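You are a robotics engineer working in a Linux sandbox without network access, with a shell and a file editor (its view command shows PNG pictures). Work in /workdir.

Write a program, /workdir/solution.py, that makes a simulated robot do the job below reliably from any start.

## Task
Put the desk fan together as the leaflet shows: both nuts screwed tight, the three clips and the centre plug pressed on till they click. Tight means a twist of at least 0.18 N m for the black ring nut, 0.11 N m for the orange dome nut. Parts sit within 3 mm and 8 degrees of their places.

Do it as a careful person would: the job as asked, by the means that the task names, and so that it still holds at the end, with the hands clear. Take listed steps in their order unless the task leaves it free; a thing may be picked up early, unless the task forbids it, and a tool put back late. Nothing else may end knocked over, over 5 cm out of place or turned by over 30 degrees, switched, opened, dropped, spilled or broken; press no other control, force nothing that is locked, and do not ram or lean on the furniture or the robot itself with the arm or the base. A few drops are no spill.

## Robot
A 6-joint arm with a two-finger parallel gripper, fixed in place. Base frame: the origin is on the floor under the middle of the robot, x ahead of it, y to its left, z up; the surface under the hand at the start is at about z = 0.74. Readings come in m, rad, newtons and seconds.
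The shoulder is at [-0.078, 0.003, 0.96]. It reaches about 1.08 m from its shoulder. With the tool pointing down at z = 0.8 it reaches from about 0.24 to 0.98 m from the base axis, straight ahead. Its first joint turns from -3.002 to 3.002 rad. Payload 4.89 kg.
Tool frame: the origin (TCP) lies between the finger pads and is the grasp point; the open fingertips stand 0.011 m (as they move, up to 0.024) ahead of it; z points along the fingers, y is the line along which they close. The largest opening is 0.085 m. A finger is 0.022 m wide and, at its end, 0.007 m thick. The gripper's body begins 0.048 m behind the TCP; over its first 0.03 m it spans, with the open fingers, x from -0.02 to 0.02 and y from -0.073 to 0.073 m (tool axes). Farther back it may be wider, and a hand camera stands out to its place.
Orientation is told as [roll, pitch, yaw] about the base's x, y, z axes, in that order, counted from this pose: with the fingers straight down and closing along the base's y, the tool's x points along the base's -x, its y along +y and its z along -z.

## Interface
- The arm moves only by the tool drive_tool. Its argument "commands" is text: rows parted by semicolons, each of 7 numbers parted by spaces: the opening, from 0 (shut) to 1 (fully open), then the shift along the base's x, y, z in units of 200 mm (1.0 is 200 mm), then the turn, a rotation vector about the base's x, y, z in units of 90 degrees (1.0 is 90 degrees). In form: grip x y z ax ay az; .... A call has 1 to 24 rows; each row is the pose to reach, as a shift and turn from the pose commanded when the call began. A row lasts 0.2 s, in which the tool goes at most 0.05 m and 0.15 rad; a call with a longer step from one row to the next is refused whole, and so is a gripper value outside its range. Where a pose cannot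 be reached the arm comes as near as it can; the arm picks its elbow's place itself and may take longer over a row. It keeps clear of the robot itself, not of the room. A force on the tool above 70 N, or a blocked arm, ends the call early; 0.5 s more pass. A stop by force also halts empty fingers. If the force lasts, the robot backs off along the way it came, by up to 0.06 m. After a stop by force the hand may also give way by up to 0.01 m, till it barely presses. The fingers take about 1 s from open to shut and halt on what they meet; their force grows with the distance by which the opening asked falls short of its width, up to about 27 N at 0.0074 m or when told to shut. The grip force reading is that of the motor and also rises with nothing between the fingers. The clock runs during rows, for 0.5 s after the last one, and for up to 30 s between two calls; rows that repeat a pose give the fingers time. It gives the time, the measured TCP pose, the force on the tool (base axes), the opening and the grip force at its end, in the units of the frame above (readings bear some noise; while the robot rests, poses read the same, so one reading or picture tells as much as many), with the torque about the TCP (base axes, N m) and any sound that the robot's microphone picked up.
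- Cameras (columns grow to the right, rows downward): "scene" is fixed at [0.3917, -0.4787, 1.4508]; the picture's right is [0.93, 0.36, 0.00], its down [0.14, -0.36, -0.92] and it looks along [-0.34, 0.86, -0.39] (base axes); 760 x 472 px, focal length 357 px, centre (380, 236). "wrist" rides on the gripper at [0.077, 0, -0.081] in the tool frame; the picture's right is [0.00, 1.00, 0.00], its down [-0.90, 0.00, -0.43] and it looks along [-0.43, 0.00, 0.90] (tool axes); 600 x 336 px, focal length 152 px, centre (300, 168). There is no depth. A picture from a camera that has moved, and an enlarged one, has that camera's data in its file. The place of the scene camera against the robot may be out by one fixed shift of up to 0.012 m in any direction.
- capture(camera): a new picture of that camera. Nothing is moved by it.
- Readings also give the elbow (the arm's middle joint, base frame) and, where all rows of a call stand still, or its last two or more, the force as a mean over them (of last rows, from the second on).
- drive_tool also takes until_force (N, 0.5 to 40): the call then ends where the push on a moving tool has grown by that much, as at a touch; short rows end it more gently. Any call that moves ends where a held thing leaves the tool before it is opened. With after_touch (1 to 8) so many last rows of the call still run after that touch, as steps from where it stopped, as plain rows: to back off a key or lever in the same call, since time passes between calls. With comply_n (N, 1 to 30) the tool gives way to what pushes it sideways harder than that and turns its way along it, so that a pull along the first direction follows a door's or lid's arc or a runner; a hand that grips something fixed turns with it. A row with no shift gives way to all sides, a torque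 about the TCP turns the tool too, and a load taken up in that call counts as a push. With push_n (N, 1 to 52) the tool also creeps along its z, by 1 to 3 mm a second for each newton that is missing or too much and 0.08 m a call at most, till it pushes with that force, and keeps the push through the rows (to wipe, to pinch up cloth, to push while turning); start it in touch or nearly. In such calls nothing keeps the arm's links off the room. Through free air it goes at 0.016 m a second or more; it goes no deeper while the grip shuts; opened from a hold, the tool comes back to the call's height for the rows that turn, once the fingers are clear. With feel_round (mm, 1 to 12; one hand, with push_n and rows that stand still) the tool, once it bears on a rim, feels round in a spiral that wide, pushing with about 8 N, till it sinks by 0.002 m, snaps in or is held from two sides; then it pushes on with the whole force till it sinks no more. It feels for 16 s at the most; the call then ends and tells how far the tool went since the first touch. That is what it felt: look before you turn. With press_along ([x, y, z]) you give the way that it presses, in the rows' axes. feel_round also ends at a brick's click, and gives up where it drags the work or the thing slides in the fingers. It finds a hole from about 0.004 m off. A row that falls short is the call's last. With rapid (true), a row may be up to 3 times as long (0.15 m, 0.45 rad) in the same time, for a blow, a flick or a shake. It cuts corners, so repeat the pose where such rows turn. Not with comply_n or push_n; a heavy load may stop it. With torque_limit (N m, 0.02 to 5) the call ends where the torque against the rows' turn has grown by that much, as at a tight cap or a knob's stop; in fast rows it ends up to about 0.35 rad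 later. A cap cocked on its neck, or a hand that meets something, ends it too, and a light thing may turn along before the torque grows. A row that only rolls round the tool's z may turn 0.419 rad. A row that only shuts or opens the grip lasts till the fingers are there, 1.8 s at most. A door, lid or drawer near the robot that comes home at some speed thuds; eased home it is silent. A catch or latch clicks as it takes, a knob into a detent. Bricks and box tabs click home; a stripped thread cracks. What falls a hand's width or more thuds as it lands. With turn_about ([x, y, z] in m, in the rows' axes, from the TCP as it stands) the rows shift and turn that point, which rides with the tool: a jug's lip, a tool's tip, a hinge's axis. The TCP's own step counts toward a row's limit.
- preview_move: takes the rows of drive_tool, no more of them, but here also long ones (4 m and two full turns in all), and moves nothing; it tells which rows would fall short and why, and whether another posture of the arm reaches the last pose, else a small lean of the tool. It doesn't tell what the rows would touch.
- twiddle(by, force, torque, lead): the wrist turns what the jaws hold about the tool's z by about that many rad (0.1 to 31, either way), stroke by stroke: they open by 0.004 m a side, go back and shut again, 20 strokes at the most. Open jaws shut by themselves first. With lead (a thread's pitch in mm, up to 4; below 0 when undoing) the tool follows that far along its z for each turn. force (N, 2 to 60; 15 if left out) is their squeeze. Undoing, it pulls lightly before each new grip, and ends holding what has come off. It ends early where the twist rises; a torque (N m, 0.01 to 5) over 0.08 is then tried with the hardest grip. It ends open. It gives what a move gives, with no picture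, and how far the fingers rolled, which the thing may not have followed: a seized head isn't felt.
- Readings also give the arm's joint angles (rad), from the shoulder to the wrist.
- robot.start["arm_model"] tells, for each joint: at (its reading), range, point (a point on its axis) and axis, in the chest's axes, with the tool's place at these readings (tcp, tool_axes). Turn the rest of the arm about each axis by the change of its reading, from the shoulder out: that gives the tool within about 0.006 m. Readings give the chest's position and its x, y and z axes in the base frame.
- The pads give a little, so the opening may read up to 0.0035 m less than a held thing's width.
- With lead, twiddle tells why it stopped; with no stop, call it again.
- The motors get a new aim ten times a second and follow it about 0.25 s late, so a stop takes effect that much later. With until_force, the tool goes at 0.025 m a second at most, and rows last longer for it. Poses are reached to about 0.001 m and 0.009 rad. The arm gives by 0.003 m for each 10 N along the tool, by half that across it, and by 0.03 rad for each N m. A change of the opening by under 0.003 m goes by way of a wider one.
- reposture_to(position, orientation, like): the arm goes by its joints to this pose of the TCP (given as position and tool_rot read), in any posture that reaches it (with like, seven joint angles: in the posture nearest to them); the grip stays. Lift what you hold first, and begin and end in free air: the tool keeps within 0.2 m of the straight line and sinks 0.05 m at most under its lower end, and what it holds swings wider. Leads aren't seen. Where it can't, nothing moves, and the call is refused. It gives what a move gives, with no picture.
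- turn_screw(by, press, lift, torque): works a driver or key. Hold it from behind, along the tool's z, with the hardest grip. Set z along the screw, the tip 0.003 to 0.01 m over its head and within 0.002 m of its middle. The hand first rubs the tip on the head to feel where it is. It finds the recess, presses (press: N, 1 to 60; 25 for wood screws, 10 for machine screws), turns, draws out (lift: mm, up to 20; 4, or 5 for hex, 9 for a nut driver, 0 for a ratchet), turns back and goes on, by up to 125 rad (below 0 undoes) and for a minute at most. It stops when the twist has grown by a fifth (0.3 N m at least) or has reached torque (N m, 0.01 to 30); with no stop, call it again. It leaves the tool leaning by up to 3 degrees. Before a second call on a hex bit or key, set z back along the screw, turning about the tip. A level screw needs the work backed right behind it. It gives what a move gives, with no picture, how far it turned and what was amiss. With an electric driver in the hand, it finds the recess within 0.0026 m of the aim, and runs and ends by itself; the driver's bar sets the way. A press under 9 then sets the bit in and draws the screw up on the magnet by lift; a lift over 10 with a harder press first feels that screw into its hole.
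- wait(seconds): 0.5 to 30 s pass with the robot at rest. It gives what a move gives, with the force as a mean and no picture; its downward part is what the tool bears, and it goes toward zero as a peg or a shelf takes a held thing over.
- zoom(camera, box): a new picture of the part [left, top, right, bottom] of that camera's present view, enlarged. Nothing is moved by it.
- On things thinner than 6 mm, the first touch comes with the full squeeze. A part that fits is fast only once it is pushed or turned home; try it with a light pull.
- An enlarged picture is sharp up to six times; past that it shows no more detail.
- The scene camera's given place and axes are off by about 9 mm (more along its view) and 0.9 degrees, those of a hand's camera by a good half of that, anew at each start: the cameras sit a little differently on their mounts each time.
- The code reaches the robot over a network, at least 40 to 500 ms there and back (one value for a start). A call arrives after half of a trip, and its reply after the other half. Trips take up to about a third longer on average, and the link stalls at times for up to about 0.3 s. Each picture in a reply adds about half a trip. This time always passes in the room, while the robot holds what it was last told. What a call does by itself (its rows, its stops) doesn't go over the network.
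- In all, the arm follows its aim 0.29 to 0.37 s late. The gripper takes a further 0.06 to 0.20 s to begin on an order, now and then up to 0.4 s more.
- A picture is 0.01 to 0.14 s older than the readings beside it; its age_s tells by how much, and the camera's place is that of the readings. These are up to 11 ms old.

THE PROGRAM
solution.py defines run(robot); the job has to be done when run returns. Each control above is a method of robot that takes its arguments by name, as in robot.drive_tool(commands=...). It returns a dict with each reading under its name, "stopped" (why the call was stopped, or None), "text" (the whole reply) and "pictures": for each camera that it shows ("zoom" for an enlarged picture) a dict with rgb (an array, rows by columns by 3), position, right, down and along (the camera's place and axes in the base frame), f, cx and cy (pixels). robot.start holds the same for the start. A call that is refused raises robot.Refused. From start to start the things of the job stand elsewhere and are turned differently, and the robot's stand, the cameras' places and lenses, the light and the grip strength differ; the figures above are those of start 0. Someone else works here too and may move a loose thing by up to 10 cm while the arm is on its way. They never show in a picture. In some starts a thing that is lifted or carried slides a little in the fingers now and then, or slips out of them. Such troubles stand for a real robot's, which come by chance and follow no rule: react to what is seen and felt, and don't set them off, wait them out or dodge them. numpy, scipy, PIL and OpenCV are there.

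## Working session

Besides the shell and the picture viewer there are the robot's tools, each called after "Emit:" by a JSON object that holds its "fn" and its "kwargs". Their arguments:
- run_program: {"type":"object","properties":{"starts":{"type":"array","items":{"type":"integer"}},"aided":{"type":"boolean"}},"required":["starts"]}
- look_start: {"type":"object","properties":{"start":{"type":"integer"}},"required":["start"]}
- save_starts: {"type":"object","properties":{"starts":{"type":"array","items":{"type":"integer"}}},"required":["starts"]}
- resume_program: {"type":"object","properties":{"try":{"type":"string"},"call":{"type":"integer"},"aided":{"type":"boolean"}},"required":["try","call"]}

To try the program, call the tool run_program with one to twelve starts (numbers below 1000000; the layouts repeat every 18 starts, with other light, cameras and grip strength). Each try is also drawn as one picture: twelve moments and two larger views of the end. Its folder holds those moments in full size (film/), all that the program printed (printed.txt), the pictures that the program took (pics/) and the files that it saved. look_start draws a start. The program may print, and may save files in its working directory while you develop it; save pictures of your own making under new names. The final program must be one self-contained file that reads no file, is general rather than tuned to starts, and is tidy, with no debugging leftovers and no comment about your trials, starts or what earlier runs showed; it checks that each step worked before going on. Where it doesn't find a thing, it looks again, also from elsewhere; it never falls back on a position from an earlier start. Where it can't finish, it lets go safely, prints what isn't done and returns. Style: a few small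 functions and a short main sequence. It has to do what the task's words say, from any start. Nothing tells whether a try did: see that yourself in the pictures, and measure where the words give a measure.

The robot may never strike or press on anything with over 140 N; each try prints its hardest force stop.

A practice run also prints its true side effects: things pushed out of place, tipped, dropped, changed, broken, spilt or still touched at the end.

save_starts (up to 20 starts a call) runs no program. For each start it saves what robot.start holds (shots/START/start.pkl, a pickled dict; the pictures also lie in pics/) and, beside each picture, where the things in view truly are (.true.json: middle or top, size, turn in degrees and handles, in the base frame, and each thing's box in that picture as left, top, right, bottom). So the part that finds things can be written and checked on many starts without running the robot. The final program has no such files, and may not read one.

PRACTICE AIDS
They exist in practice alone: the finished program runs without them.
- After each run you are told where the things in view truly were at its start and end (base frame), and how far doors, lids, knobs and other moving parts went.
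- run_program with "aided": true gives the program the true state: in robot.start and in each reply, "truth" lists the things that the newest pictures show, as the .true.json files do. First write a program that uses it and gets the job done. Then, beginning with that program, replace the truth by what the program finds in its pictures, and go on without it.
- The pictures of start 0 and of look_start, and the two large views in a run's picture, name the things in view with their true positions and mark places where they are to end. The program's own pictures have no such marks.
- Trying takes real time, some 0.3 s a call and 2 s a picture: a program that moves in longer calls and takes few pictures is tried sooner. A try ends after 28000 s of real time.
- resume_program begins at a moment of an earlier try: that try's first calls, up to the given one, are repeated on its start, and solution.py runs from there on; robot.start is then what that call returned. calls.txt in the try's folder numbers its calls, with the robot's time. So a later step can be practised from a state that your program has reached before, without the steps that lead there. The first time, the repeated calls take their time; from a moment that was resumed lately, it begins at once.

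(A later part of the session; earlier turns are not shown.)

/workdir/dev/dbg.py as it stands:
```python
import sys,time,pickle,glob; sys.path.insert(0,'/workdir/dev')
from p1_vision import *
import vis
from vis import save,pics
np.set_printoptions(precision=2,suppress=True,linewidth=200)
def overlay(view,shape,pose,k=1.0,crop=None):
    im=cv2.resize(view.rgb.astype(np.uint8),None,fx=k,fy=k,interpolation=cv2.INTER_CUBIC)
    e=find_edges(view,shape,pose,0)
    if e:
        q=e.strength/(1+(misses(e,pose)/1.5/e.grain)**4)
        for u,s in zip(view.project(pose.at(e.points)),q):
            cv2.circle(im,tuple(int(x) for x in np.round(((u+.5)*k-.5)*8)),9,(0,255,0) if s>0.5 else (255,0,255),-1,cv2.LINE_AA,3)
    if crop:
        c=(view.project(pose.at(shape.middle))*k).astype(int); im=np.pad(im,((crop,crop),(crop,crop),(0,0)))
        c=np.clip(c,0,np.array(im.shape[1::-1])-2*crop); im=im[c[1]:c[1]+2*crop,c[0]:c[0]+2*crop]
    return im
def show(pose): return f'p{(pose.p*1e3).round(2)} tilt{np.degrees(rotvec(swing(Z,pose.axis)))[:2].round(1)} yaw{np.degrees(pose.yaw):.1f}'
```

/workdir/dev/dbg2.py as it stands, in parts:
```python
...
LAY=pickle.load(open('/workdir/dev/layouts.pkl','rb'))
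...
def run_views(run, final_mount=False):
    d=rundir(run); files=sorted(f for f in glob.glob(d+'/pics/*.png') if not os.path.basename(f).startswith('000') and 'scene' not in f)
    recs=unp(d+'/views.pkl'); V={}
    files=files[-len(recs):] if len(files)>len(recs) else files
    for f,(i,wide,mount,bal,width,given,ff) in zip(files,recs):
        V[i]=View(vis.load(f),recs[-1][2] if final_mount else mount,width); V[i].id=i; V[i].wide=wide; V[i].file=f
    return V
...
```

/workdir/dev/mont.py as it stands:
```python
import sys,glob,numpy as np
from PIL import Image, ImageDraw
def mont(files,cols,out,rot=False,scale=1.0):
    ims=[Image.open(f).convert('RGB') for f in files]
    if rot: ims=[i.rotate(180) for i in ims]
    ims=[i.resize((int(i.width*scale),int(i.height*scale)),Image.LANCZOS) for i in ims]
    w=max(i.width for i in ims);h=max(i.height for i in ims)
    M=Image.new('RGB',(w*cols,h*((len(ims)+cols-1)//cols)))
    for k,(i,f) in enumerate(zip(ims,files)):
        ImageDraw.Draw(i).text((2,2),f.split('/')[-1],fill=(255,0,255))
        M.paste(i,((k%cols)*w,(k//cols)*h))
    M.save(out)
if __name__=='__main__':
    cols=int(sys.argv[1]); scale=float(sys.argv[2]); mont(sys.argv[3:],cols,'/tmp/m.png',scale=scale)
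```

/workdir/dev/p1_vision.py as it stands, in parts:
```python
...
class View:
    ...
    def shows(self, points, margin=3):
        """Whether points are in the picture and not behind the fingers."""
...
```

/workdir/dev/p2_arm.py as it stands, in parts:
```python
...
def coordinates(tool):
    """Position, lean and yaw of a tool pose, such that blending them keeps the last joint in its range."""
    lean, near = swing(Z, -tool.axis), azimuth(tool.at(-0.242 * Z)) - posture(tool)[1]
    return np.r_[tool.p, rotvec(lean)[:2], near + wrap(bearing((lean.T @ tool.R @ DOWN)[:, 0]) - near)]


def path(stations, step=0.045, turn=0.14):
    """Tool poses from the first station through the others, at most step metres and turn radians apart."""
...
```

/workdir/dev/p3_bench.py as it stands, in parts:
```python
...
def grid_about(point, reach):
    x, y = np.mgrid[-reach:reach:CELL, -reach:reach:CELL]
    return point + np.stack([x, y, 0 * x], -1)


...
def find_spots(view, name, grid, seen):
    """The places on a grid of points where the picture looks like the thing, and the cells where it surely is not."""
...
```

```bash
cd /workdir; sed -n 340,640p dev/p4_job.py; cat dev/xdrop.py dev/z_debug.py dev/mk.sh
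```

```text
    shape, waist = SHAPES[name], PARTS[name].waist * Z
    grasp, opening = plan_grasp(bench, name, part, failed)
    arm.set_opening(opening)
    travel(arm, bench, drawn_in(before(grasp)))
    found = fit(views + [look_at(arm, name, part.at(shape.middle))], shape, [part], spread_of(2, 3), 0.002)
    if found.score < 0.25:
        return False
    grasp = grasp.shifted(found.pose.at(waist) - part.at(waist))
    if not arm.probe(grasp, 3, 3 * MM):
        arm.settle(grasp, fingertip(opening) * Z[None], 1.1 * MM)
    arm.held, arm.grip = name, arm.pose.inverse() @ levelled(name, found.pose)
    if np.linalg.norm(arm.pose.p - grasp.p) < 0.003:
        arm.fingers(0)
        arm.grip = arm.pose.inverse() @ levelled(name, found.pose)
        if check_grip(arm, fresh=True) and not arm.probe(arm.pose.shifted(0.004 * Z), 3):
            bench.forget(name, part.at(shape.middle))
            arm.move(drawn_in(before(grasp.shifted(0.004 * Z))), step=0.01)
            return True
    failed.append(grasp)
    arm.held = None
    arm.fingers(opening)
    arm.move(drawn_in(before(grasp)), step=0.015)
    return False


def free_spots(arm, bench):
    """Places on the board or table for the held part, with costs; the way there should lead over no guard."""
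    radius, blocks = SHAPES[arm.held].radius, bench.fixed() + bench.loose(None, arm.pose.p)
    grid = bench.ground(bench.board.at(np.array([(x, y, 0) for x in np.arange(-0.215, 0.15, 0.03)
                                                 for y in np.arange(-0.39, 0.4, 0.03)])))
    cost = 2 * np.linalg.norm(grid - arm.pose.p, axis=1) + 4 * crowding(gap(blocks, grid + 0.013 * Z), radius + 0.05)
    cost += 8 * crowding(np.abs(bench.board.local(grid)[:, 0] + 0.125), radius + 0.03)
    cost += 20 * crowding(bench.from_axis(grid), radius + 0.19)
    cost += 30 * np.maximum(np.abs(np.linalg.norm((grid - SHOULDER)[:, :2], axis=1) - 0.62) - 0.16, 0)
    for point in bench.likely("back guard"):
        cost += np.linalg.norm((np.linspace(arm.pose.p, grid, 12) - point)[..., :2], axis=2).min(0) < 0.1
    return [(cost[index], grid[index]) for index in np.argsort(cost)[:25]]


def set_down(arm, bench):
    """Puts the held part on a free spot, as near upright as the hand can turn it; tells whether it got there."""
    name, angle = arm.held, skew(arm.grip)
    topples = name == "rotor" and angle > 2  # Stood on its edge, it falls over toward the fingers as they draw back.
    lean = np.clip(angle - 0.2 * (angle > 0.8), -CAMERA_DOWN, CAMERA_UP + 0.35 * topples) if angle > -0.9 else 0
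    retreat = 0.11 if topples else 0.026
    blocks, load = bench.fixed() + bench.loose(None, arm.pose.p), outline_balls(name, arm.grip)[:, :3]
    options, here = [], coordinates(arm.pose)[5]
    for cost, spot in free_spots(arm, bench):
        for turn in rad(np.arange(-150, 151, 15)):
            tool = Pose(0 * Z, rot((azimuth(spot) + turn) * Z) @ rot(lean * Y) @ DOWN)
            tool = tool.shifted(spot - np.r_[tool.at(load).mean(0)[:2], tool.at(load)[:, 2].min()])
            if reachable(tool):
                sideways = min(abs(angle), 1) * abs(abs(turn) - np.pi / 2)
                options.append((cost + 0.05 * abs(coordinates(tool)[5] - here) + sideways, tool))

    def penalty(tool):
        tools = [tool, tool @ upright(-retreat * Z)]
        return (5 * crowding(room(blocks, tools, gripper_balls(arm.width + 0.012)), 0.03)
                + 5 * crowding(arm_room(blocks + bench.floor(), tools), 0.04))

    goal = cheapest(options, penalty)
    travel(arm, bench, goal.shifted(0.015 * Z))
    arrived = is_holding(arm)
    if arrived:
        arm.probe(goal.shifted(-0.012 * Z), 2.5)
        bench.expect(name, (arm.pose @ arm.grip).at(SHAPES[name].middle))
    let_go(arm, retreat)
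    return arrived


# ---------------------------------------------------------------- putting the parts on


def measure(arm, name, guess, spread, rises=(0,)):
    """Fits a part on the fan in a new picture."""
    view = look_at(arm, name, guess.at(SHAPES[name].middle), 0.02)
    return fit([view], SHAPES[name], [guess.shifted(rise * MM * Z) for rise in rises], spread, 0.004)


def line_up(arm, bench, name):
    """Measures where the fan stands now, on the thing that the next part is lined up on."""
    guide, other = PARTS[name].guide, None
    for _ in range(3):
        viewpoint(arm, bench, bench.fan.p + bench.top() * Z, 0.07, other)
        view = look_at(arm, guide, bench.fan.p + SHAPES[guide].middle + PARTS[guide].seat * Z, 0.02)
        known = dict(bench.built)[guide]
        turns = np.arange(0, 1.25, 0.2) if guide == "rotor" else [0]
        found = fit([view], SHAPES[guide], [known @ upright(0 * Z, turn) for turn in turns],
                    spread_of((3, 3, 0.1), (0.1, 0.1, 3)), 0.004)
        if found.score > 0.4:
            turn = wrap(found.pose.yaw - bench.fan.yaw - np.pi, 2 * np.pi / 3) if "guard" in guide else 0
            bench.fan = upright(np.r_[found.pose.p[:2], bench.fan.p[2]], bench.fan.yaw + turn)
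            return
        other = view
    raise Failure(f"the {guide} is not where it should be")


def best_place(arm, bench):
    """Of the ways that the held part may be turned on the fan, the one that suits the hand."""
    options = []
    for place in bench.places(arm.held):
        tool = place @ arm.grip.inverse()
        cost = 9 * (not reachable(tool)) + 0.1 * abs(posture(tool)[1])
        if arm.held == "clip":  # The pads stand out on one side of it, which must face away from the guard.
            cost += 3 * between(-np.sign(arm.grip.p[0]) * tool.R[:, 0], unit((place.p - bench.fan.p) * [1, 1, 0]))
        options.append((cost, place))
    blocks, balls = bench.body() + bench.backdrop(), gripper_balls(arm.width + 0.012)
    return cheapest(options, lambda place: crowding(room(blocks, [place @ arm.grip.inverse()], balls), 0.012))


def insert(arm, bench):
    """Carries the held part to the fan and slips it on; tells whether it went on. A clip must also click."""
    name, clicks = arm.held, arm.clicks
    part, home = PARTS[name], best_place(arm, bench)
    points = 0.06 * SIDES * ("guard" in name)

    def tool_at(height):
        return home.shifted((height - part.seat) * Z) @ arm.grip.inverse()

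    travel(arm, bench, tool_at(bench.top() + 0.012))
    for force in (4, 7, 10):
        if not check_grip(arm) or not fit_to_mount(name, skew(arm.grip)):
            return False
        arm.move(tool_at(part.entry + 0.003), step=0.015)
        arm.settle(tool_at(part.entry + 0.003), arm.grip.at(points), 0.5 * MM)
        arm.probe(tool_at(part.seat - 0.002), force, (2 if part.entry - part.rest > 0.01 else 1) * MM)
        if arm.clicks == clicks and not check_grip(arm):
            return False
        is_on = bench.fan.local((arm.pose @ arm.grip).p)[2] < part.rest + 1.2 * MM
        if is_on and name in CLICKING and arm.clicks == clicks:
            arm.probe(tool_at(part.seat - 0.008), 22, MM)
        if arm.clicks > clicks or is_on and name not in ("clip", *THREADS):
            return True
        touch = arm.pose
        if arm.probe(touch.shifted(0.005 * Z), 2.5, MM) and is_holding(arm):  # It bears a light pull, so it is on.
            arm.move(touch, step=MM)
            return True
        arm.move(tool_at(part.entry + 0.008), step=0.01)
    return False


def take_hold(arm, bench, name, height, roll):
    """Sets the open fingers about a nut on its thread, the last joint at roll; returns the nut's height, if it is there."""
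    part = PARTS[name]
    found = measure(arm, name, upright(bench.fan.p + height * Z), spread_of((1, 1, 3), 1), (0, -2))
    if found.score < 0.35 or bench.from_axis(found.pose.p) > 0.005:
        return None
    tool = hand(found.pose.p + (part.waist - BITE + fingertip(part.width)) * Z, azimuth(found.pose.p) - roll)
    arm.roll(roll - posture(arm.pose)[1])
    if np.linalg.norm(tool.p - arm.pose.p) > 0.004:
        arm.move(tool, step=0.01)
    arm.settle(tool, np.array([0.02 * Z, -0.02 * Z]), 0.8 * MM)
    return (found.pose.p - bench.fan.p)[2]


def screw(arm, bench, name):
    """Runs a nut down its thread in long strokes, then tightens it; tells whether the twist was reached."""
    part, (pitch, twist) = PARTS[name], THREADS[name]
    height, over = part.rest, bench.fan.p + (bench.top() + 0.03) * Z
    arm.set_opening(part.width + 0.009)
    if bench.from_axis(arm.pose.p) > 0.02:
        travel(arm, bench, hand(over, azimuth(over)))
    arm.move(hand(np.r_[over[:2], arm.pose.p[2]], coordinates(arm.pose)[5]))
    for _ in range(16):
        if (height := take_hold(arm, bench, name, height, -2.7)) is None:
            return False
        arm.fingers(part.width - 0.0045)
        arm.roll(5.4, 0.86 * pitch + 0.4 * MM, torque_limit=0.07)
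        is_down = arm.stopped and height < part.seat + 0.003
        if arm.stopped and not is_down:  # It binds too early: back to the thread's start.
            arm.roll(-2.7 - posture(arm.pose)[1], -0.5 * pitch)
        arm.fingers(part.width + 0.009)
        if is_down:
            break
    else:
        return False
    for _ in range(4):
        if take_hold(arm, bench, name, part.seat, np.clip(posture(arm.pose)[1], -1.5, 0.5)) is None:
            return False
        arm.note(arm.robot.twiddle(by=6.3, force=15, torque=twist, lead=pitch / MM))
        if "rose to the torque" in arm.text:
            return True
    return False


def press(arm, bench, name, home):
    """Pushes a clip or the plug home with the shut fingers."""
    outward = 0.003 * unit((home.p - bench.fan.p) * [1, 1, 0]) * (name == "clip")
    top = home.p + outward + (SHAPES[name].height + fingertip(0)) * Z
    tool = hand(top, bearing(outward) + np.pi if name == "clip" else azimuth(top))
    tool = tool if reachable(tool) else tool @ upright(0 * Z, np.pi)
    arm.set_opening(0)
    travel(arm, bench, tool.shifted(0.016 * Z))
    arm.fingers(0)
    arm.probe(tool.shifted(-0.01 * Z), 25, MM)
    arm.move(tool.shifted(0.016 * Z))


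def confirm(arm, bench, name):
    """Looks, from up to three sides, whether a part is home; if so it counts as built."""
    shape, home, view = SHAPES[name], bench.places(name)[0], None
    turns = np.arange(0, 1.25, 0.2) if name == "rotor" else [0]
    guesses = [home @ upright(rise * MM * Z, turn) for rise in (0, 4) for turn in turns]
    spread = spread_of((3, 3, 5), 6) if shape.symmetry else spread_of((0.7, 0.7, 4), 1)
    views = []
    for _ in range(3):
        viewpoint(arm, bench, home.at(shape.height * Z), 0.055, views[-1] if views else None)
        views.append(look_at(arm, name, home.at(shape.middle), 0.025))
        found = fit(views[-2:], shape, guesses, spread, 0.005)
        aside, above, turn = bench.offset(name, found.pose)
        if found.score > 0.4 and aside < 0.004 and abs(above) < 0.002 and turn < 0.1:
            bench.built.append((name, upright(np.r_[found.pose.p[:2], home.p[2]], found.pose.yaw)))
            return True
    return False


def put_on(arm, bench, name, astray, failed):
    """Finds a part and brings it to its place on the fan, unless it lies there; tells whether it is on."""
    part, views = locate(arm, bench, name, astray)
    aside, above, turn = bench.offset(name, part)
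    if aside < 0.004 and abs(above) < PARTS[name].rest - PARTS[name].seat + 0.0015 and turn < 0.2:
        bench.forget(name, part.p)
        return True
    if not pick(arm, bench, name, part, views, failed):
        return False
    if fit_to_mount(name, skew(arm.grip)) and insert(arm, bench):
        let_go(arm)
        return True
    if is_holding(arm):
        set_down(arm, bench)
    arm.held = None
    return False


def mount(arm, bench, name):
    """One step of the leaflet, tried till it has worked."""
    failed, clicks = [], arm.clicks
    for attempt in range(12):
        astray = attempt > 0 and bench.from_axis(arm.pose.p) < 0.14 + SHAPES[name].radius
        if bench.built and attempt % 3 == 0 and not astray:
            line_up(arm, bench, name)
        if not put_on(arm, bench, name, astray, failed):
            continue
        if name in THREADS and not screw(arm, bench, name):
            continue
        if name in CLICKING and arm.clicks <= clicks:
            press(arm, bench, name, bench.places(name)[0])
        if confirm(arm, bench, name):
            return
    raise Failure(f"the {name} did not go on")


def in_the_way(bench):
    """The small parts that the guards would come to cover, or that lie in the back guard."""
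    basket = bench.likely("back guard")
    return [(name, spot.p) for name in ("ring nut", "dome nut", "clip", "plug") for spot in bench.spots[name][:bench.wanted(name)]
            if spot.strength > 1 and (bench.from_axis(spot.p) < 0.118 + SHAPES[name].radius
                                      or any(np.linalg.norm((spot.p - p)[:2]) < 0.075 for p in basket))]


def clear_around_fan(arm, bench):
    """Moves the parts aside that are in the way."""
    failed = []
    for _ in range(8):
        if not in_the_way(bench):
            return
        name, point = in_the_way(bench)[0]
        bench.expect(name, point)
        if pick(arm, bench, name, *locate(arm, bench, name), failed) and not set_down(arm, bench):
            survey(arm, bench, SURVEYS[0])


def set_up(arm):
    """Finds the fan, the board and the loose parts."""
    bench = Bench(calibrate(arm, find_fan(arm)))
    views = survey(arm, bench, SURVEYS[0])
    bench.board = fit(views, SHAPES["board"], [bench.fan], spread_of((2, 2, 0.01), (0.01, 0.01, 2)), 0.015).pose
    return bench


STEPS = ["back guard", "ring nut", "rotor", "dome nut", "front guard", "clip", "clip", "clip", "plug"]


def run(robot):
    arm, bench = Arm(robot), None
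    try:
        bench = set_up(arm)
        clear_around_fan(arm, bench)
        for name in STEPS:
            mount(arm, bench, name)
        if arm.clicks < 4:
            for name, pose in bench.built[-4:]:
                press(arm, bench, name, pose)
        print("The fan is put together.")
    except (Failure, robot.Refused) as trouble:
        print(f"Stopped: {trouble}. Not done: {', '.join(STEPS[len(bench.built) if bench else 0:])}.")
        if arm.held:
            set_down(arm, bench)
    arm.move(drawn_in(arm.pose.shifted(0.06 * Z)))
RNG = None
_rows = Arm.rows
def rows(self, poses, **o):
    d = DBG.get('drop')
    if d is not None and self.held and len(poses) > 3 and not o:
        ks = [k for k, p in enumerate(poses) if DBG['bench'].from_axis((p @ self.grip).p) < d + DBG['extra']]
        if ks:
            DBG['drop'] = None; k = ks[0]; log('DROP', self.held, 'at', (DBG['bench'].fan.local((poses[k] @ self.grip).p) * 1e3).round())
            _rows(self, poses[:k + 1]); self.set_opening(self.width + 0.014)
            _rows(self, [poses[min(k + 1, len(poses) - 1)]] * 2); self.fingers(0); self.stopped = 'left'; return
    _rows(self, poses, **o)
Arm.rows = rows
_insert = insert
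def insert(arm, bench):
    key = arm.held, len(bench.built)
    if key not in DBG and RNG.random() < CHANCE.get(arm.held, .3):
        DBG['drop'] = RNG.uniform(0.03, 0.13 + SHAPES[arm.held].radius); DBG['extra'] = 0.07 * (arm.held == 'clip')
    DBG[key] = 1
    try: return _insert(arm, bench)
    finally: DBG['drop'] = None
_mount = mount
def mount(arm, bench, name):
    t0 = DBG['t']; DBG['limit'] = t0 + 420
    try: _mount(arm, bench, name)
    except Failure as e:
        log('FAILED', name, e)
        if name not in ('clip', 'plug', 'dome nut', 'ring nut') or arm.held: raise
        bench.built.append((name, bench.places(name)[0]))
_travel = travel
def travel(arm, bench, goal):
    if DBG['t'] > DBG.get('limit', 1e9) and not arm.held: DBG['limit'] = 1e9; raise Failure('time')
    _travel(arm, bench, goal)
CHANCE = {'back guard': .4, 'ring nut': .5, 'rotor': .6, 'dome nut': .5, 'front guard': .7, 'clip': .25, 'plug': .6}
def test(robot):
    global RNG
    RNG = np.random.default_rng(int(robot.start['pictures']['wrist']['rgb'].sum()))
    _run(robot)

# ---------------------------------------------------------------- debugging (dev only)
import pickle, time, functools, traceback
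np.set_printoptions(precision=1, suppress=True, linewidth=200)
DBG = dict(n=0, arm=None, log=open('log.txt', 'w', buffering=1), depth=0, t=0)
def show(pose): return f'p{(pose.p*1e3).round(1)} tilt{np.degrees(rotvec(swing(Z,pose.axis)))[:2].round(1)} yaw{np.degrees(pose.yaw):.1f}'
def showt(tool): c=coordinates(tool); return f'p{(c[:3]*1e3).round(1)} lean{np.degrees(c[3:5]).round(0)} yaw{np.degrees(c[5]):.0f}'
def log(*a): print(f"{DBG['t']:5.0f}", ' '*DBG['depth'], *a, file=DBG['log'])
def brief(x):
    if isinstance(x, Fit): return f'{x.score:.2f} {show(x.pose)}'
    if isinstance(x, Pose): return show(x)
    if isinstance(x, (tuple, list)): return '(' + ', '.join(b for b in map(brief, x) if b) + ')'
    if isinstance(x, np.ndarray): return str((x*1e3).round(0)) if x.size < 7 else ''
    if isinstance(x, (str, bool, int, float, np.bool_)): return str(x)[:20]
    return ''
def traced(name):
    f = globals()[name]
    def g(*a, **k):
        log('>', name, *[b for b in map(brief, a) if b and b != '()'][:2]); DBG['depth'] += 1
        try: r = f(*a, **k)
        finally: DBG['depth'] -= 1
        if name == 'plan_grasp': log('<', name, showt(r[0]), r[1], 'skew %.0f' % np.degrees(skew(r[0].inverse() @ a[2])))
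        elif name == 'check_grip': log('<', name, r, 'w', a[0].width, (a[0].grip.p*1e3), 'skew %.1f' % np.degrees(skew(a[0].grip)))
        elif brief(r): log('<', name, brief(r))
        return r
    globals()[name] = g
for _n in 'find_fan calibrate survey seen_on_fan locate put_on plan_grasp check_grip let_go pick set_down line_up insert screw press confirm mount clear_around_fan'.split():
    if _n in globals(): traced(_n)
_fit = fit
def fit(views, shape, guesses, spread, reach):
    t = time.process_time(); r = _fit(views, shape, guesses, spread, reach)
    name = next(k for k, v in SHAPES.items() if v is shape)
    log('fit', name, [v.id for v in views], brief(r), np.array([score(v, shape, r.pose) for v in views])*100 if len(views) > 1 else '', '%.1fs' % (time.process_time()-t))
    with open('fits.pkl', 'ab') as f: pickle.dump((name, [v.id for v in views], [tuple(g) for g in guesses], spread, reach, r.score, tuple(r.pose)), f)
    return r
_look = Arm.look
def look(self, point=None, size=None):
    v = _look(self, point, size); DBG['n'] += 1; v.id = DBG['n']
    d = np.linalg.norm(v.tool.at(.03*Z) - self.pose.at(.03*Z))
    if d > .001: log('moved', v.id, '%.1f' % (d*1e3))
    with open('views.pkl', 'ab') as f: pickle.dump((v.id, point is None, self.mount, 0, self.width, tuple(v.given), v.f), f)
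    return v
Arm.look = look
_note = Arm.note
def note(self, reply):
    _note(self, reply); DBG['t'] = reply['t']; DBG['arm'] = self
    known = ('t:','position','tool_rot','wrist_force','torque:','gripper_width','grasp_force','joint','elbow','chest','mean force')
    extra = [l[:130] for l in self.text.split('\n') if l and not l.startswith(known)]
    if extra and reply['t'] > 0: log('!', showt(self.pose), 'w', self.width, ' / '.join(extra).replace('the force on the tool changed by as much as was asked; the commanded pose now lies on the row\'s line, as far alon', 'FORCE'))
Arm.note = note
_update = Bench.update
def update(self, view):
    _update(self, view); DBG['bench'] = self
    log('spots', view.id, *[f"{n[:5]}:" + ','.join('%.1f(%d %d)' % (s.strength, *(s.p[:2]*1e3)) for s in self.spots[n][:self.wanted(n)+(n=='dome nut')]) for n in PARTS if self.wanted(n)])
Bench.update = update
_run = run
def run(robot):
    try: (globals().get('test') or _run)(robot)
    except Exception: log(traceback.format_exc()); print('CRASH', traceback.format_exc()[-600:])
    log('mount', DBG['arm'].mount*1e3)
#!/bin/bash
# mk.sh -> clean; mk.sh z_debug.py [x1.py] -> with logging / a test
cd /workdir/dev; cat p1_vision.py p2_arm.py p3_bench.py p4_job.py "$@" > ../solution.py; python3 -m py_compile ../solution.py
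```

```bash
cd /workdir; ls runs | tail -14; cat dev/lgs.sh; cat dev/an2.py; cat dev/dbg2.py; cat dev/ov.py; dev/lgs.sh 021_start14 | head -60
```

```text
019_start0
020_start62
021_start0
021_start11
021_start12
021_start13
021_start14
021_start16
021_start17
021_start2
021_start3
021_start5
021_start7
021_start9
#!/bin/bash
python3 /workdir/dev/lg.py "$@" | sed -E 's/[0-9]+ moved [0-9]+ [0-9.]+(; )?//g; s/[0-9]+ [<>] put_on [^;]*(; )?//g' | grep -v '^$'
#!/usr/bin/env python3
# an2.py RUNPREFIX -> what followed each drop
import sys,re,glob
for d in sorted(sum((glob.glob(f'/workdir/runs/{a}*') for a in sys.argv[1:]),[])):
    out=[]; on=False; t=0
    for l in open(d+'/log.txt'):
        w=l.split()
        if not w or not w[0].isdigit():
            if 'Error' in l or 'Refused' in l: out.append(l.strip()[:80])
            continue
        t=int(w[0]); l=' '.join(w[1:])
        if l.startswith('DROP') or 'left the tool' in l and not on: on=True; t0=t; out.append(f'\n  {t} '+(l.replace('. ',' ') if l[0]=='D' else 'real drop'))
        elif l.startswith('FAILED'): out.append(f'{t} '+l); on=False
        elif on:
            m=re.match(r'< locate \(p\[(.*?)\] tilt\[(.*?)\]',l)
            if m: out.append('@%d z%d t%d'%(t,float(m.group(1).split()[2]),sum(float(x)**2 for x in m.group(2).split())**.5))
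            elif re.match(r'< (pick|insert|screw|confirm|set_down) False',l): out.append(w[2]+'!')
            elif re.match(r'> (survey|set_down|seen_on_fan)',l): out.append(w[2][:6])
            elif l.startswith('< confirm True'): out.append(f'OK({t-t0})'); on=False
    end=[l.strip() for l in open(d+'/printed.txt') if l.strip()]
    print(d.split('/')[-1],f'L{int(d.split("start")[-1])%18} t{t}',(end or [''])[-1][:60],' '.join(out))
import sys,time,pickle,glob; sys.path.insert(0,'/workdir/dev')
import os
exec(''.join(open('/workdir/dev/'+f).read() for f in ('p1_vision.py','p2_arm.py','p3_bench.py','p4_job.py') if os.path.exists('/workdir/dev/'+f)))
import vis
from vis import save,pics
exec(open('/workdir/dev/dbg.py').read().split('from vis import save,pics')[1])
LAY=pickle.load(open('/workdir/dev/layouts.pkl','rb'))
def short(n): return next((k for k in ('back guard','front guard','rotor','ring nut','dome nut','clip','plug') if k in n),None)
def unp(f):
    out=[]
    with open(f,'rb') as h:
        while True:
            try: out.append(pickle.load(h))
            except EOFError: return out
def rundir(run): return sorted(glob.glob(f'/workdir/runs/{run}*'))[0]
def run_views(run, final_mount=False):
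    d=rundir(run); files=sorted(f for f in glob.glob(d+'/pics/*.png') if not os.path.basename(f).startswith('000') and 'scene' not in f)
    recs=unp(d+'/views.pkl'); V={}
    files=files[-len(recs):] if len(files)>len(recs) else files
    for f,(i,wide,mount,bal,width,given,ff) in zip(files,recs):
        V[i]=View(vis.load(f),recs[-1][2] if final_mount else mount,width); V[i].id=i; V[i].wide=wide; V[i].file=f
    return V
def run_fits(run): return [(n,ids,[Pose(*g) for g in gs],sp,reach,sc,Pose(*p)) for n,ids,gs,sp,reach,sc,p in unp(rundir(run)+'/fits.pkl')]
#!/usr/bin/env python3
# ov.py RUN ids... [raw] -> overlays of the last fit in those views
exec(open('/workdir/dev/dbg2.py').read())
ims=[]; raw='raw' in sys.argv
for a in [x for x in sys.argv[1:] if x!='raw']:
    if not a.isdigit(): V=run_views(a); F=run_fits(a); continue
    i=int(a); f=[f for f in F if i in f[1]]; v=V[i]
    if f and not v.wide:
        f=f[-1]; sh=SHAPES[f[0]]; im=overlay(v,sh,f[6],1.0,168); print(i,f[0],round(f[5],2),show(f[6]))
        if raw:
            c=v.project(f[6].at(sh.middle)).astype(int); r=np.pad(v.rgb.astype(np.uint8),((168,168),(168,168),(0,0))); c=np.clip(c,0,np.array(r.shape[1::-1])-336); im=r[c[1]:c[1]+336,c[0]:c[0]+336].copy()
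    else: im=v.rgb.astype(np.uint8).copy()
    im=np.ascontiguousarray(im); cv2.putText(im,a,(4,18),0,.6,(255,255,0),2); ims.append(im)
save(ims,min(len(ims),max(1,1800//max(i.shape[1] for i in ims))))
0 > find_fan; 23 ! z1102.8 out of reach, approached as far as the arm can: row 12 (row 12: the arm would meet the robot's body; short by ; 24 ! z1102.8 out of reach, approached as far as the arm can: row 1 (row 1: the arm would meet the robot's body; short by 0.; 31 ! z1090.4 out of reach, approached as far as the arm can: row 12 (row 12: the arm would meet the robot's body; short by ; 32 ! z1090.4 out of reach, approached as far as the arm can: row 1 (row 1: the arm would meet the robot's body; short by 0.; 34 mount [0 0 0 0 0 0]
```

```bash
cd /workdir; cat runs/021_start14/log.txt | cut -c1-250; ls runs/021_start14/pics; python3 dev/mont.py 3 1 runs/021_start14/pics/*wrist.png runs/021_start14/pics/000_scene.png; ls runs | grep -E "start(14|32|50|68)$"
```

```text
    0  > find_fan
    7   fit motor [3] 0.08 p[ 518.5 -573.2  819.8] tilt[-0.2  0.5] yaw-46.0  0.1s
   14   fit motor [6] 0.29 p[ 735.8 -196.   817.7] tilt[-0.3  0.7] yaw-179.1  0.0s
   16   fit motor [8] 0.24 p[ 712.9 -196.2  808.9] tilt[-0.4  1.3] yaw-179.9  0.0s
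   19   fit motor [10] 0.01 p[ 514.2 -559.7  813.3] tilt[0. 0.] yaw-54.9  0.0s
   23   ! p[  31.1 -449.2 1102.8] lean[-0. -0.] yaw-115 w 0.0855 out of reach, approached as far as the arm can: row 12 (row 12: the arm would meet the robot's body; short by 0.029 m and 0.052 ra
   24   ! p[  33.8 -447.1 1102.8] lean[-0.  0.] yaw-115 w 0.0855 out of reach, approached as far as the arm can: row 1 (row 1: the arm would meet the robot's body; short by 0.038 m and 0.105 rad)
   28   fit motor [14] 0.01 p[ 514.8 -605.7  809.3] tilt[-0.1  0.1] yaw-33.0  0.0s
   31   ! p[  61.2 -428.4 1090.4] lean[0. 0.] yaw-119 w 0.0855 out of reach, approached as far as the arm can: row 12 (row 12: the arm would meet the robot's body; short by 0.045 m and 0.087 ra
   32   ! p[  61.2 -428.3 1090.4] lean[0. 0.] yaw-119 w 0.0855 out of reach, approached as far as the arm can: row 1 (row 1: the arm would meet the robot's body; short by 0.045 m and 0.052 rad)
   32   fit motor [17] 0.09 p[-679.  -295.7  817.3] tilt[0.2 0.3] yaw90.8  0.0s
   34  mount [0. 0. 0. 0. 0. 0.]
000_scene.json
000_scene.png
000_wrist.json
000_wrist.png
002_wrist.json
002_wrist.png
005_wrist.json
005_wrist.png
006_zoom.json
006_zoom.png
008_wrist.json
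008_wrist.png
011_wrist.json
011_wrist.png
012_zoom.json
012_zoom.png
014_wrist.json
014_wrist.png
015_zoom.json
015_zoom.png
018_wrist.json
018_wrist.png
019_zoom.json
019_zoom.png
021_wrist.json
021_wrist.png
023_wrist.json
023_wrist.png
026_wrist.json
026_wrist.png
027_zoom.json
027_zoom.png
030_wrist.json
030_wrist.png
032_wrist.json
032_wrist.png
033_zoom.json
033_zoom.png
006_start32
017_start50
018_start68
021_start14
```

View /tmp/m.png

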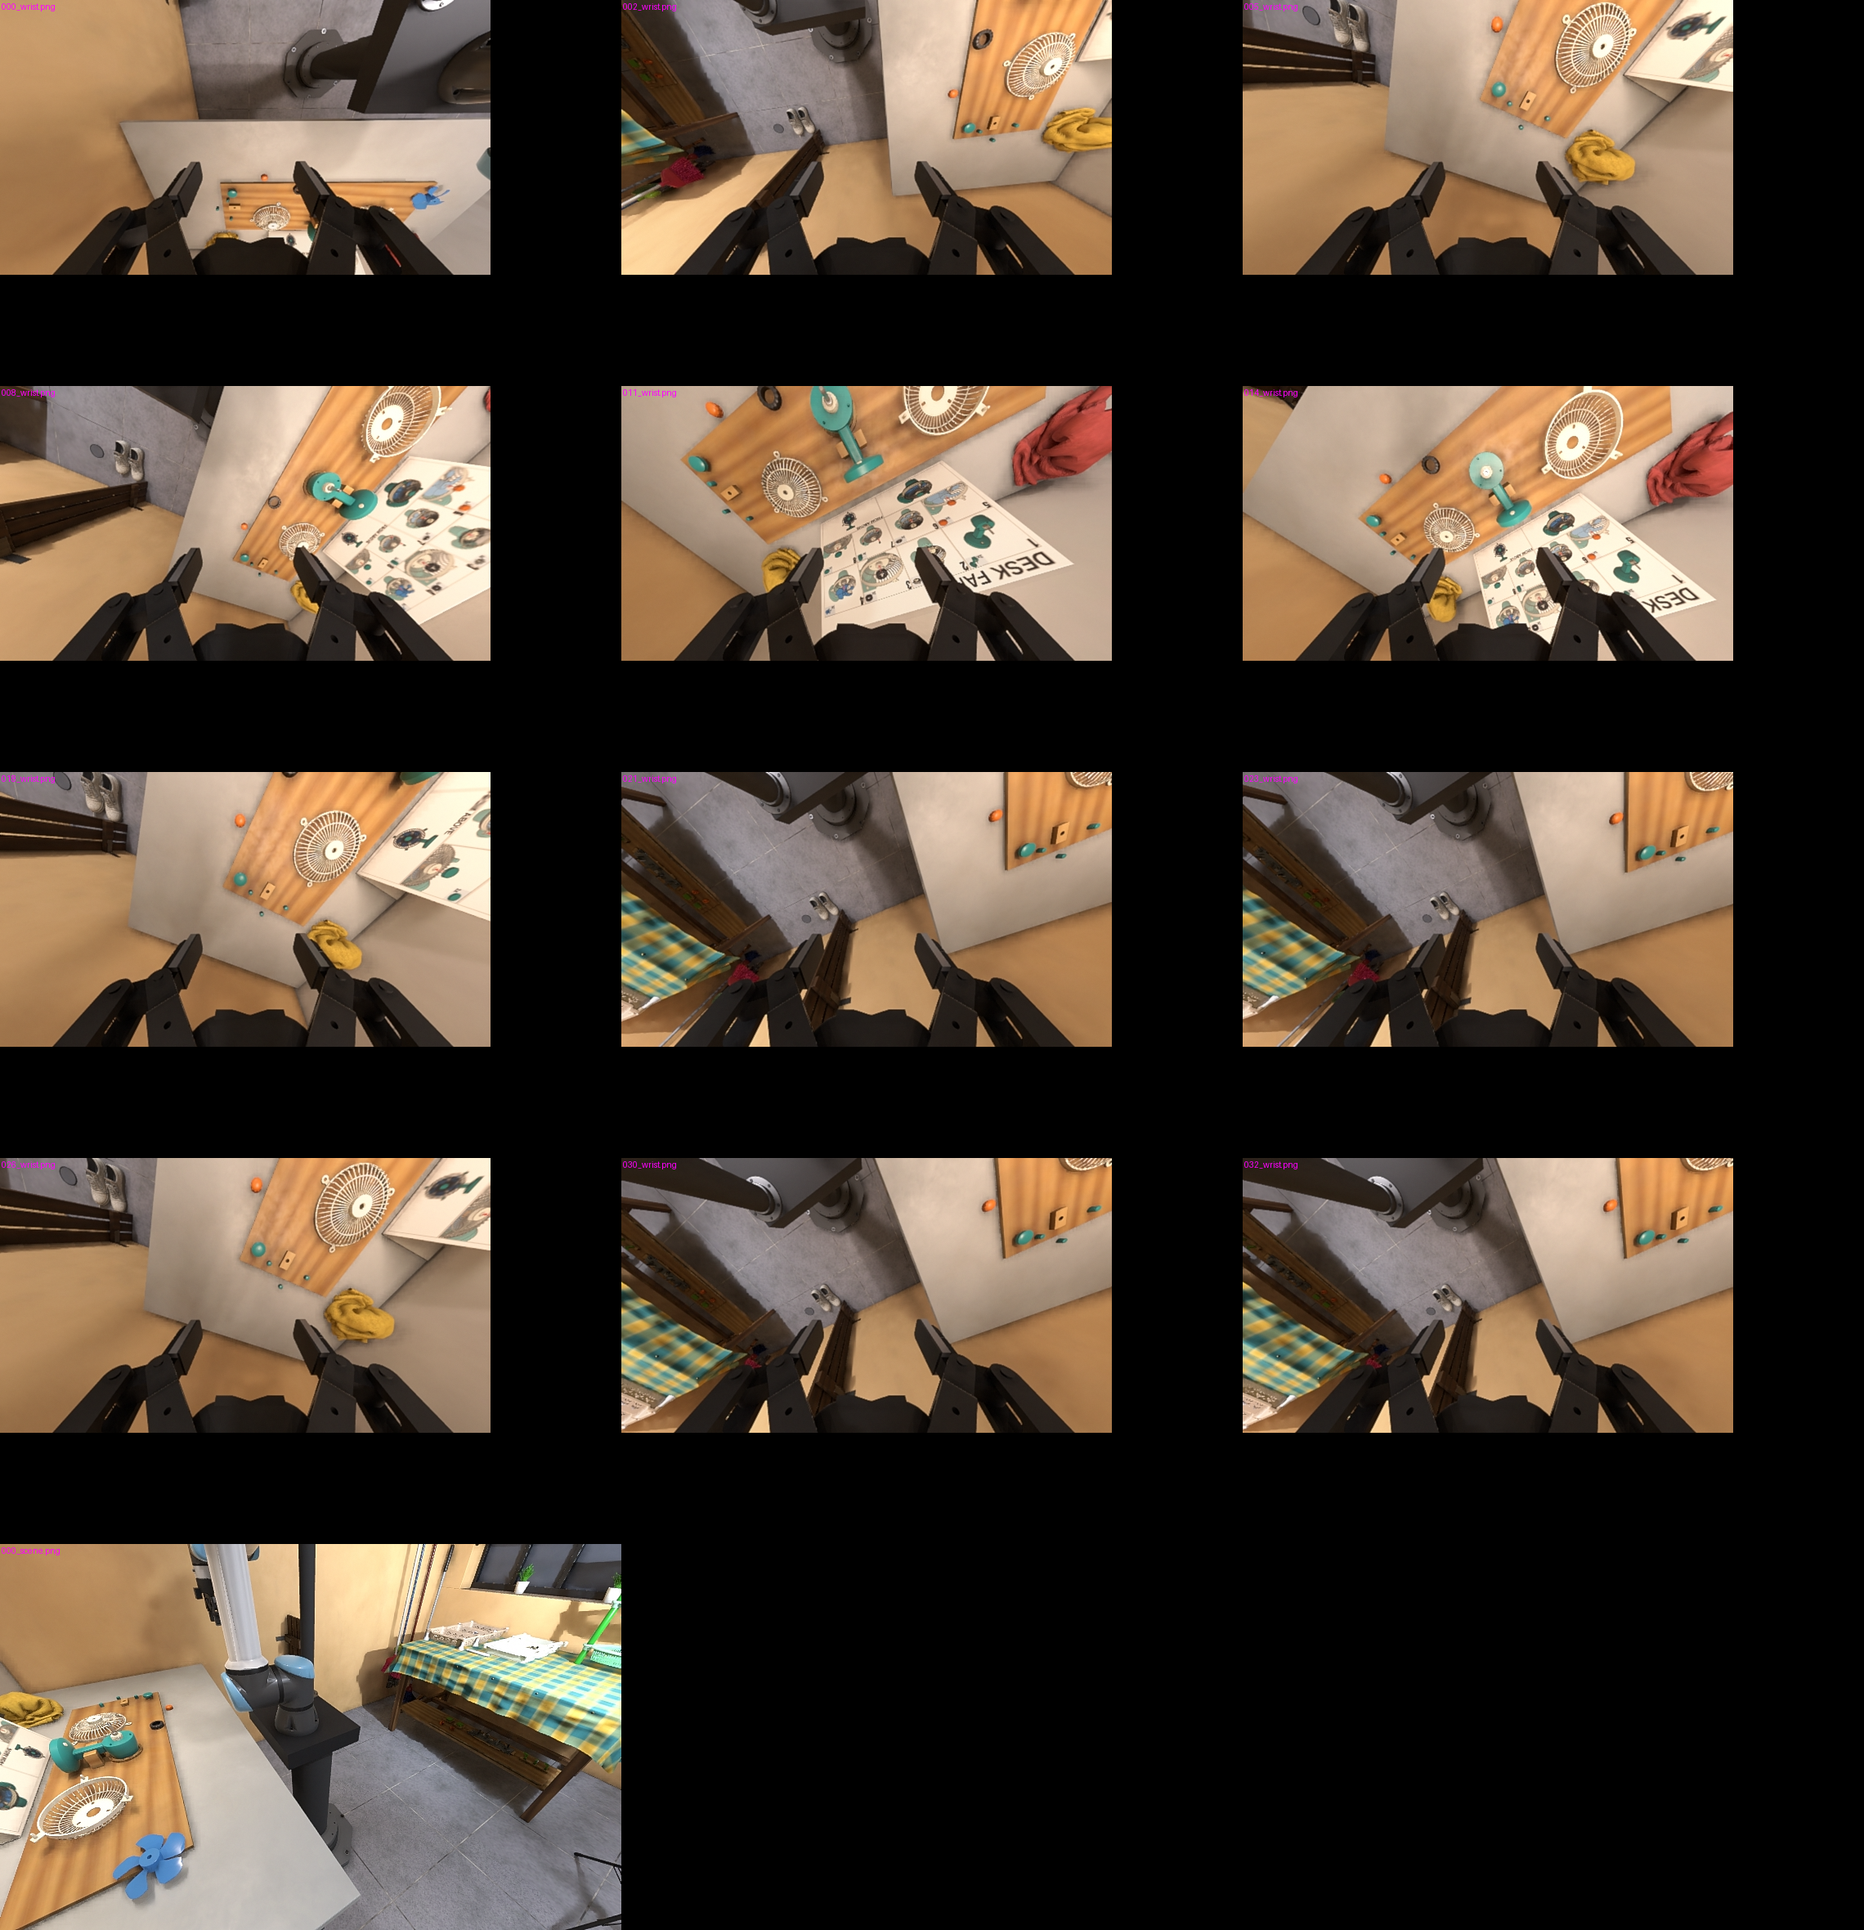

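```bash
cd /workdir; cut -c1-150 runs/021_start14/calls.txt; cat runs/021_start14/printed.txt; cat dev/h.py; cat dev/mkset.py; cat dev/reg.py
```

```text
1 3.6 s drive_tool
2 3.7 s capture
3 7.1 s drive_tool
4 7.2 s capture
5 7.4 s zoom
6 10.2 s drive_tool
7 10.3 s capture
8 13.5 s drive_tool
9 13.6 s capture
10 13.8 s zoom
11 15.7 s drive_tool
12 15.8 s capture
13 16.1 s zoom
14 19.0 s drive_tool
15 19.1 s capture
16 19.4 s zoom
17 22.7 s drive_tool
18 22.8 s capture
19 24.0 s drive_tool
20 24.1 s capture
21 27.5 s drive_tool
22 27.7 s capture
23 27.9 s zoom
24 31.2 s drive_tool
25 31.3 s capture
26 32.5 s drive_tool
27 32.6 s capture
28 32.8 s zoom
29 34.3 s drive_tool
Stopped: the fan's body was not found. Not done: back guard, ring nut, rotor, dome nut, front guard, clip, clip, clip, plug.
exec(open('/workdir/dev/dbg2.py').read())
IDS,WIDES,OTHERS=pickle.load(open('/workdir/dev/set.pkl','rb'))
def mk(r): return View(vis.load(r[0]),r[1],r[2])
# builds dev/set.pkl: all identify calls and wide views of the given runs
exec(open('/workdir/dev/dbg2.py').read())
ids=[]; wides=[]; others=[]
for d in sorted(sum((glob.glob(f'/workdir/runs/{a}*') for a in sys.argv[1:]),[])):
    r=d.split('/')[-1]; F=run_fits(r); recs=unp(d+'/views.pkl')
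    files=sorted(x for x in glob.glob(d+'/pics/*.png') if not os.path.basename(x).startswith('000') and 'scene' not in x)
    rec=lambda i:(files[i-1],recs[i-1][2],recs[i-1][4])
    for k,f in enumerate(F):
        if len(f[1])==2 and f[0] in PARTS and k+2<len(F) and F[k+2][1]==f[1] and F[k+1][1]==f[1] and (k==0 or F[k-1][1]!=f[1]):
            g=f[2][0]; m=g.at(SHAPES[f[0]].middle); pt=np.r_[m[:2],outline_balls(f[0],g)[:,2].min()]
            last=[x for x in F if x[1]==f[1]][-1]
            ids.append((r,f[0],f[1],[rec(i) for i in f[1]],pt,last[5],tuple(last[6])))
        elif len(f[1])==1 and f[0] in PARTS: others.append((r,f[0],f[1],[rec(i) for i in f[1]],[tuple(g) for g in f[2]],f[3],f[4],f[5],tuple(f[6])))
    board=[f for f in F if f[0]=='board']
    if board: wides.append((r,tuple(board[0][6]),[(i,rec(i)) for i,w,*_ in recs if w and i>=board[0][1][0]],[(f[0],f[1],f[5],tuple(f[6])) for f in F if len(f[1])>=2]))
pickle.dump((ids,wides,others),open('/workdir/dev/set.pkl','wb')); print(len(ids),len(wides),len(others))
# regression of identify on the logged views
import os; os.environ['OMP_NUM_THREADS']='1'
exec(open('/workdir/dev/h.py').read()); cv2.setNumThreads(1)
from multiprocessing import Pool
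def one(x):
    r,n,i,recs,pt,sc,p=x; t=time.process_time(); f=identify([mk(q) for q in recs],n,pt); return f.score,tuple(f.pose),time.process_time()-t
sel=[x for x in IDS if len(sys.argv)<2 or x[1] in sys.argv[1:]]
with Pool(2) as P: R=P.map(one,sel,4)
pickle.dump(R,open('/tmp/reg.pkl','wb'))
for n in PARTS:
    s=[(f[0],x[5],f[2]) for x,f in zip(sel,R) if x[1]==n and max(f[0],x[5])>.42]
    if s: s=np.array(s); print(n,len(s),'new min/med %.2f %.2f'%(s[:,0].min(),np.median(s[:,0])),'old %.2f %.2f'%(s[:,1].min(),np.median(s[:,1])),'t %.1f'%s[:,2].mean(), 'false max %.2f'%max([f[0] for x,f in zip(sel,R) if x[1]==n and max(f[0],x[5])<=.42]+[0]))
for x,(sc,p,t) in zip(sel,R):
    p=Pose(*p); o=Pose(*x[6]); m=SHAPES[x[1]].middle
    if max(sc,x[5])>.35 and (np.linalg.norm(p.at(m)-o.at(m))>.0012 or between(p.axis,o.axis)>.09 or min(sc,x[5])<.45): print(x[0][1:3]+x[0][-3:],x[1],x[2],'old %.2f z%.0f t%.0f'%(x[5],o.at(m)[2]*1e3,np.degrees(between(o.axis,Z))),'new %.2f z%.0f t%.0f'%(sc,p.at(m)[2]*1e3,np.degrees(between(p.axis,Z))))
```

```bash
cd /workdir; cat > /tmp/a.py <<'E'
exec(open('/workdir/dev/dbg2.py').read())
V=run_views('021_start14')
for i,v in V.items():
    s=''
    if v.wide:
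        g=grid_about(np.r_[v.tool.p[:2],0.814],0.6); s=[(round(x.strength,2),(x.p*1e3).round()[:2]) for x in find_spots(v,'motor',g,v.shows(g))[0]]
    print(i,os.path.basename(v.file),(v.tool.p*1e3).round(),round(np.degrees(coordinates(v.tool)[5])),s)
print([ (t['name'],t.get('middle')) for t in LAY[14]] if isinstance(LAY[14],list) else LAY[14])
E
python3 /tmp/a.py; cat runs/021_start14/pics/000_wrist.json; python3 dev/mont.py 2 1.5 runs/021_start14/pics/01{2,5}_zoom.png runs/021_start14/pics/014_wrist.png  runs/021_start14/pics/011_wrist.png
```

```text
1 002_wrist.png [ 136. -443. 1120.] -98 [(np.float32(0.37), array([ 471., -588.]))]
2 005_wrist.png [ 494. -644. 1054.] -66 [(np.float32(0.32), array([ 522., -584.]))]
3 006_zoom.png [ 494. -644. 1054.] -66 
4 008_wrist.png [ 372. -321. 1120.] -63 [(np.float32(1.8), array([ 727., -191.])), (np.float32(1.66), array([ 587., -196.])), (np.float32(0.3), array([ 487., -526.]))]
5 011_wrist.png [ 780. -219. 1054.] -27 [(np.float32(0.58), array([ 730., -196.])), (np.float32(0.57), array([1015.,   19.])), (np.float32(0.49), array([ 553., -541.]))]
6 012_zoom.png [ 780. -219. 1054.] -27 
7 014_wrist.png [ 638. -229. 1055.] -34 [(np.float32(1.53), array([ 716., -194.])), (np.float32(0.6), array([1063.,   58.])), (np.float32(0.41), array([ 538., -537.]))]
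8 015_zoom.png [ 638. -229. 1055.] -34 
9 018_wrist.png [ 515. -580. 1052.] -62 [(np.float32(0.33), array([ 525., -578.]))]
10 019_zoom.png [ 515. -580. 1052.] -62 
11 021_wrist.png [  31. -449. 1103.] -115 [(np.float32(0.41), array([ 461., -589.]))]
12 023_wrist.png [  34. -447. 1103.] -115 [(np.float32(0.42), array([ 461., -590.]))]
13 026_wrist.png [ 485. -644. 1053.] -66 [(np.float32(0.32), array([ 512., -604.]))]
14 027_zoom.png [ 484. -644. 1053.] -66 
15 030_wrist.png [  61. -428. 1090.] -119 [(np.float32(0.42), array([ 463., -588.]))]
16 032_wrist.png [  61. -428. 1090.] -119 [(np.float32(0.42), array([ 464., -588.]))]
17 033_zoom.png [  61. -428. 1090.] -119 
{'M': array([ 0.58, -0.2 ,  0.  ]), 'yaw': np.float64(-1.5707963267948966), 'things': [{'name': 'back guard', 'centre': [0.657, 0.013, 0.779], 'size': [0.189, 0.191, 0.055], 'yaw': 7.0, 'tilt': 0, 'foot_top_z': [0.752, 0.807]}, {'name': 'blue rotor', 'centre': [0.535, 0.243, 0.765], 'size': [0.132, 0.131, 0.026], 'yaw': 45.0, 'tilt': 0, 'foot_top_z': [0.752, 0.778]}, {'name': 'front guard', 'centre': [0.662, -0.413, 0.774], 'size': [0.183, 0.191, 0.044], 'yaw': -105.0, 'tilt': 0, 'foot_top_z': [0.752, 0.796]}, {'name': 'black ring nut', 'centre': [0.486, -0.318, 0.759], 'size': [0.042, 0.042, 0.014], 'yaw': 146.0, 'tilt': 0, 'foot_top_z': [0.752, 0.766]}, {'name': 'orange dome nut', 'centre': [0.433, -0.46, 0.748], 'size': [0.026, 0.026, 0.017], 'yaw': 149.0, 'tilt': 0, 'foot_top_z': [0.74, 0.757]}, {'name': 'teal stud clip', 'centre': [0.546, -0.613, 0.76], 'size': [0.014, 0.014, 0.016], 'yaw': -152.0, 'tilt': 0, 'foot_top_z': [0.752, 0.768]}, {'name': 'teal stud clip', 'centre': [0.619, -0.667, 0.748], 'size': [0.014, 0.014, 0.016], 'yaw': -56.0, 'tilt': 0, 'foot_top_z': [0.74, 0.756]}, {'name': 'teal stud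 clip', 'centre': [0.674, -0.606, 0.76], 'size': [0.014, 0.014, 0.016], 'yaw': -73.0, 'tilt': 0, 'foot_top_z': [0.752, 0.768]}, {'name': 'teal centre plug', 'centre': [0.499, -0.59, 0.763], 'size': [0.039, 0.039, 0.022], 'yaw': 16.0, 'tilt': 0, 'foot_top_z': [0.752, 0.774]}, {'name': 'fan body', 'centre': [0.635, -0.2, 0.812], 'size': [0.104, 0.184, 0.121], 'yaw': -90.0, 'tilt': 0, 'foot_top_z': [0.752, 0.873]}, {'name': 'fan kit board', 'centre': [0.62, -0.2, 0.772], 'size': [0.88, 0.32, 0.064], 'yaw': -90.0, 'tilt': 0, 'foot_top_z': [0.74, 0.804]}, {'name': 'fan leaflet', 'centre': [0.897, -0.206, 0.873], 'size': [0.42, 0.193, 0.265], 'yaw': -90.0, 'tilt': 0, 'foot_top_z': [0.74, 1.005]}]}
{"position": [0.0732, -0.5312, 1.1283], "right": [-0.0011, 1.0, 0.0009], "down": [0.9032, 0.0007, 0.4292], "along": [0.4292, 0.0013, -0.9032], "f": 151.6, "cx": 300.0, "cy": 168.0, "age_s": 0.051}
```

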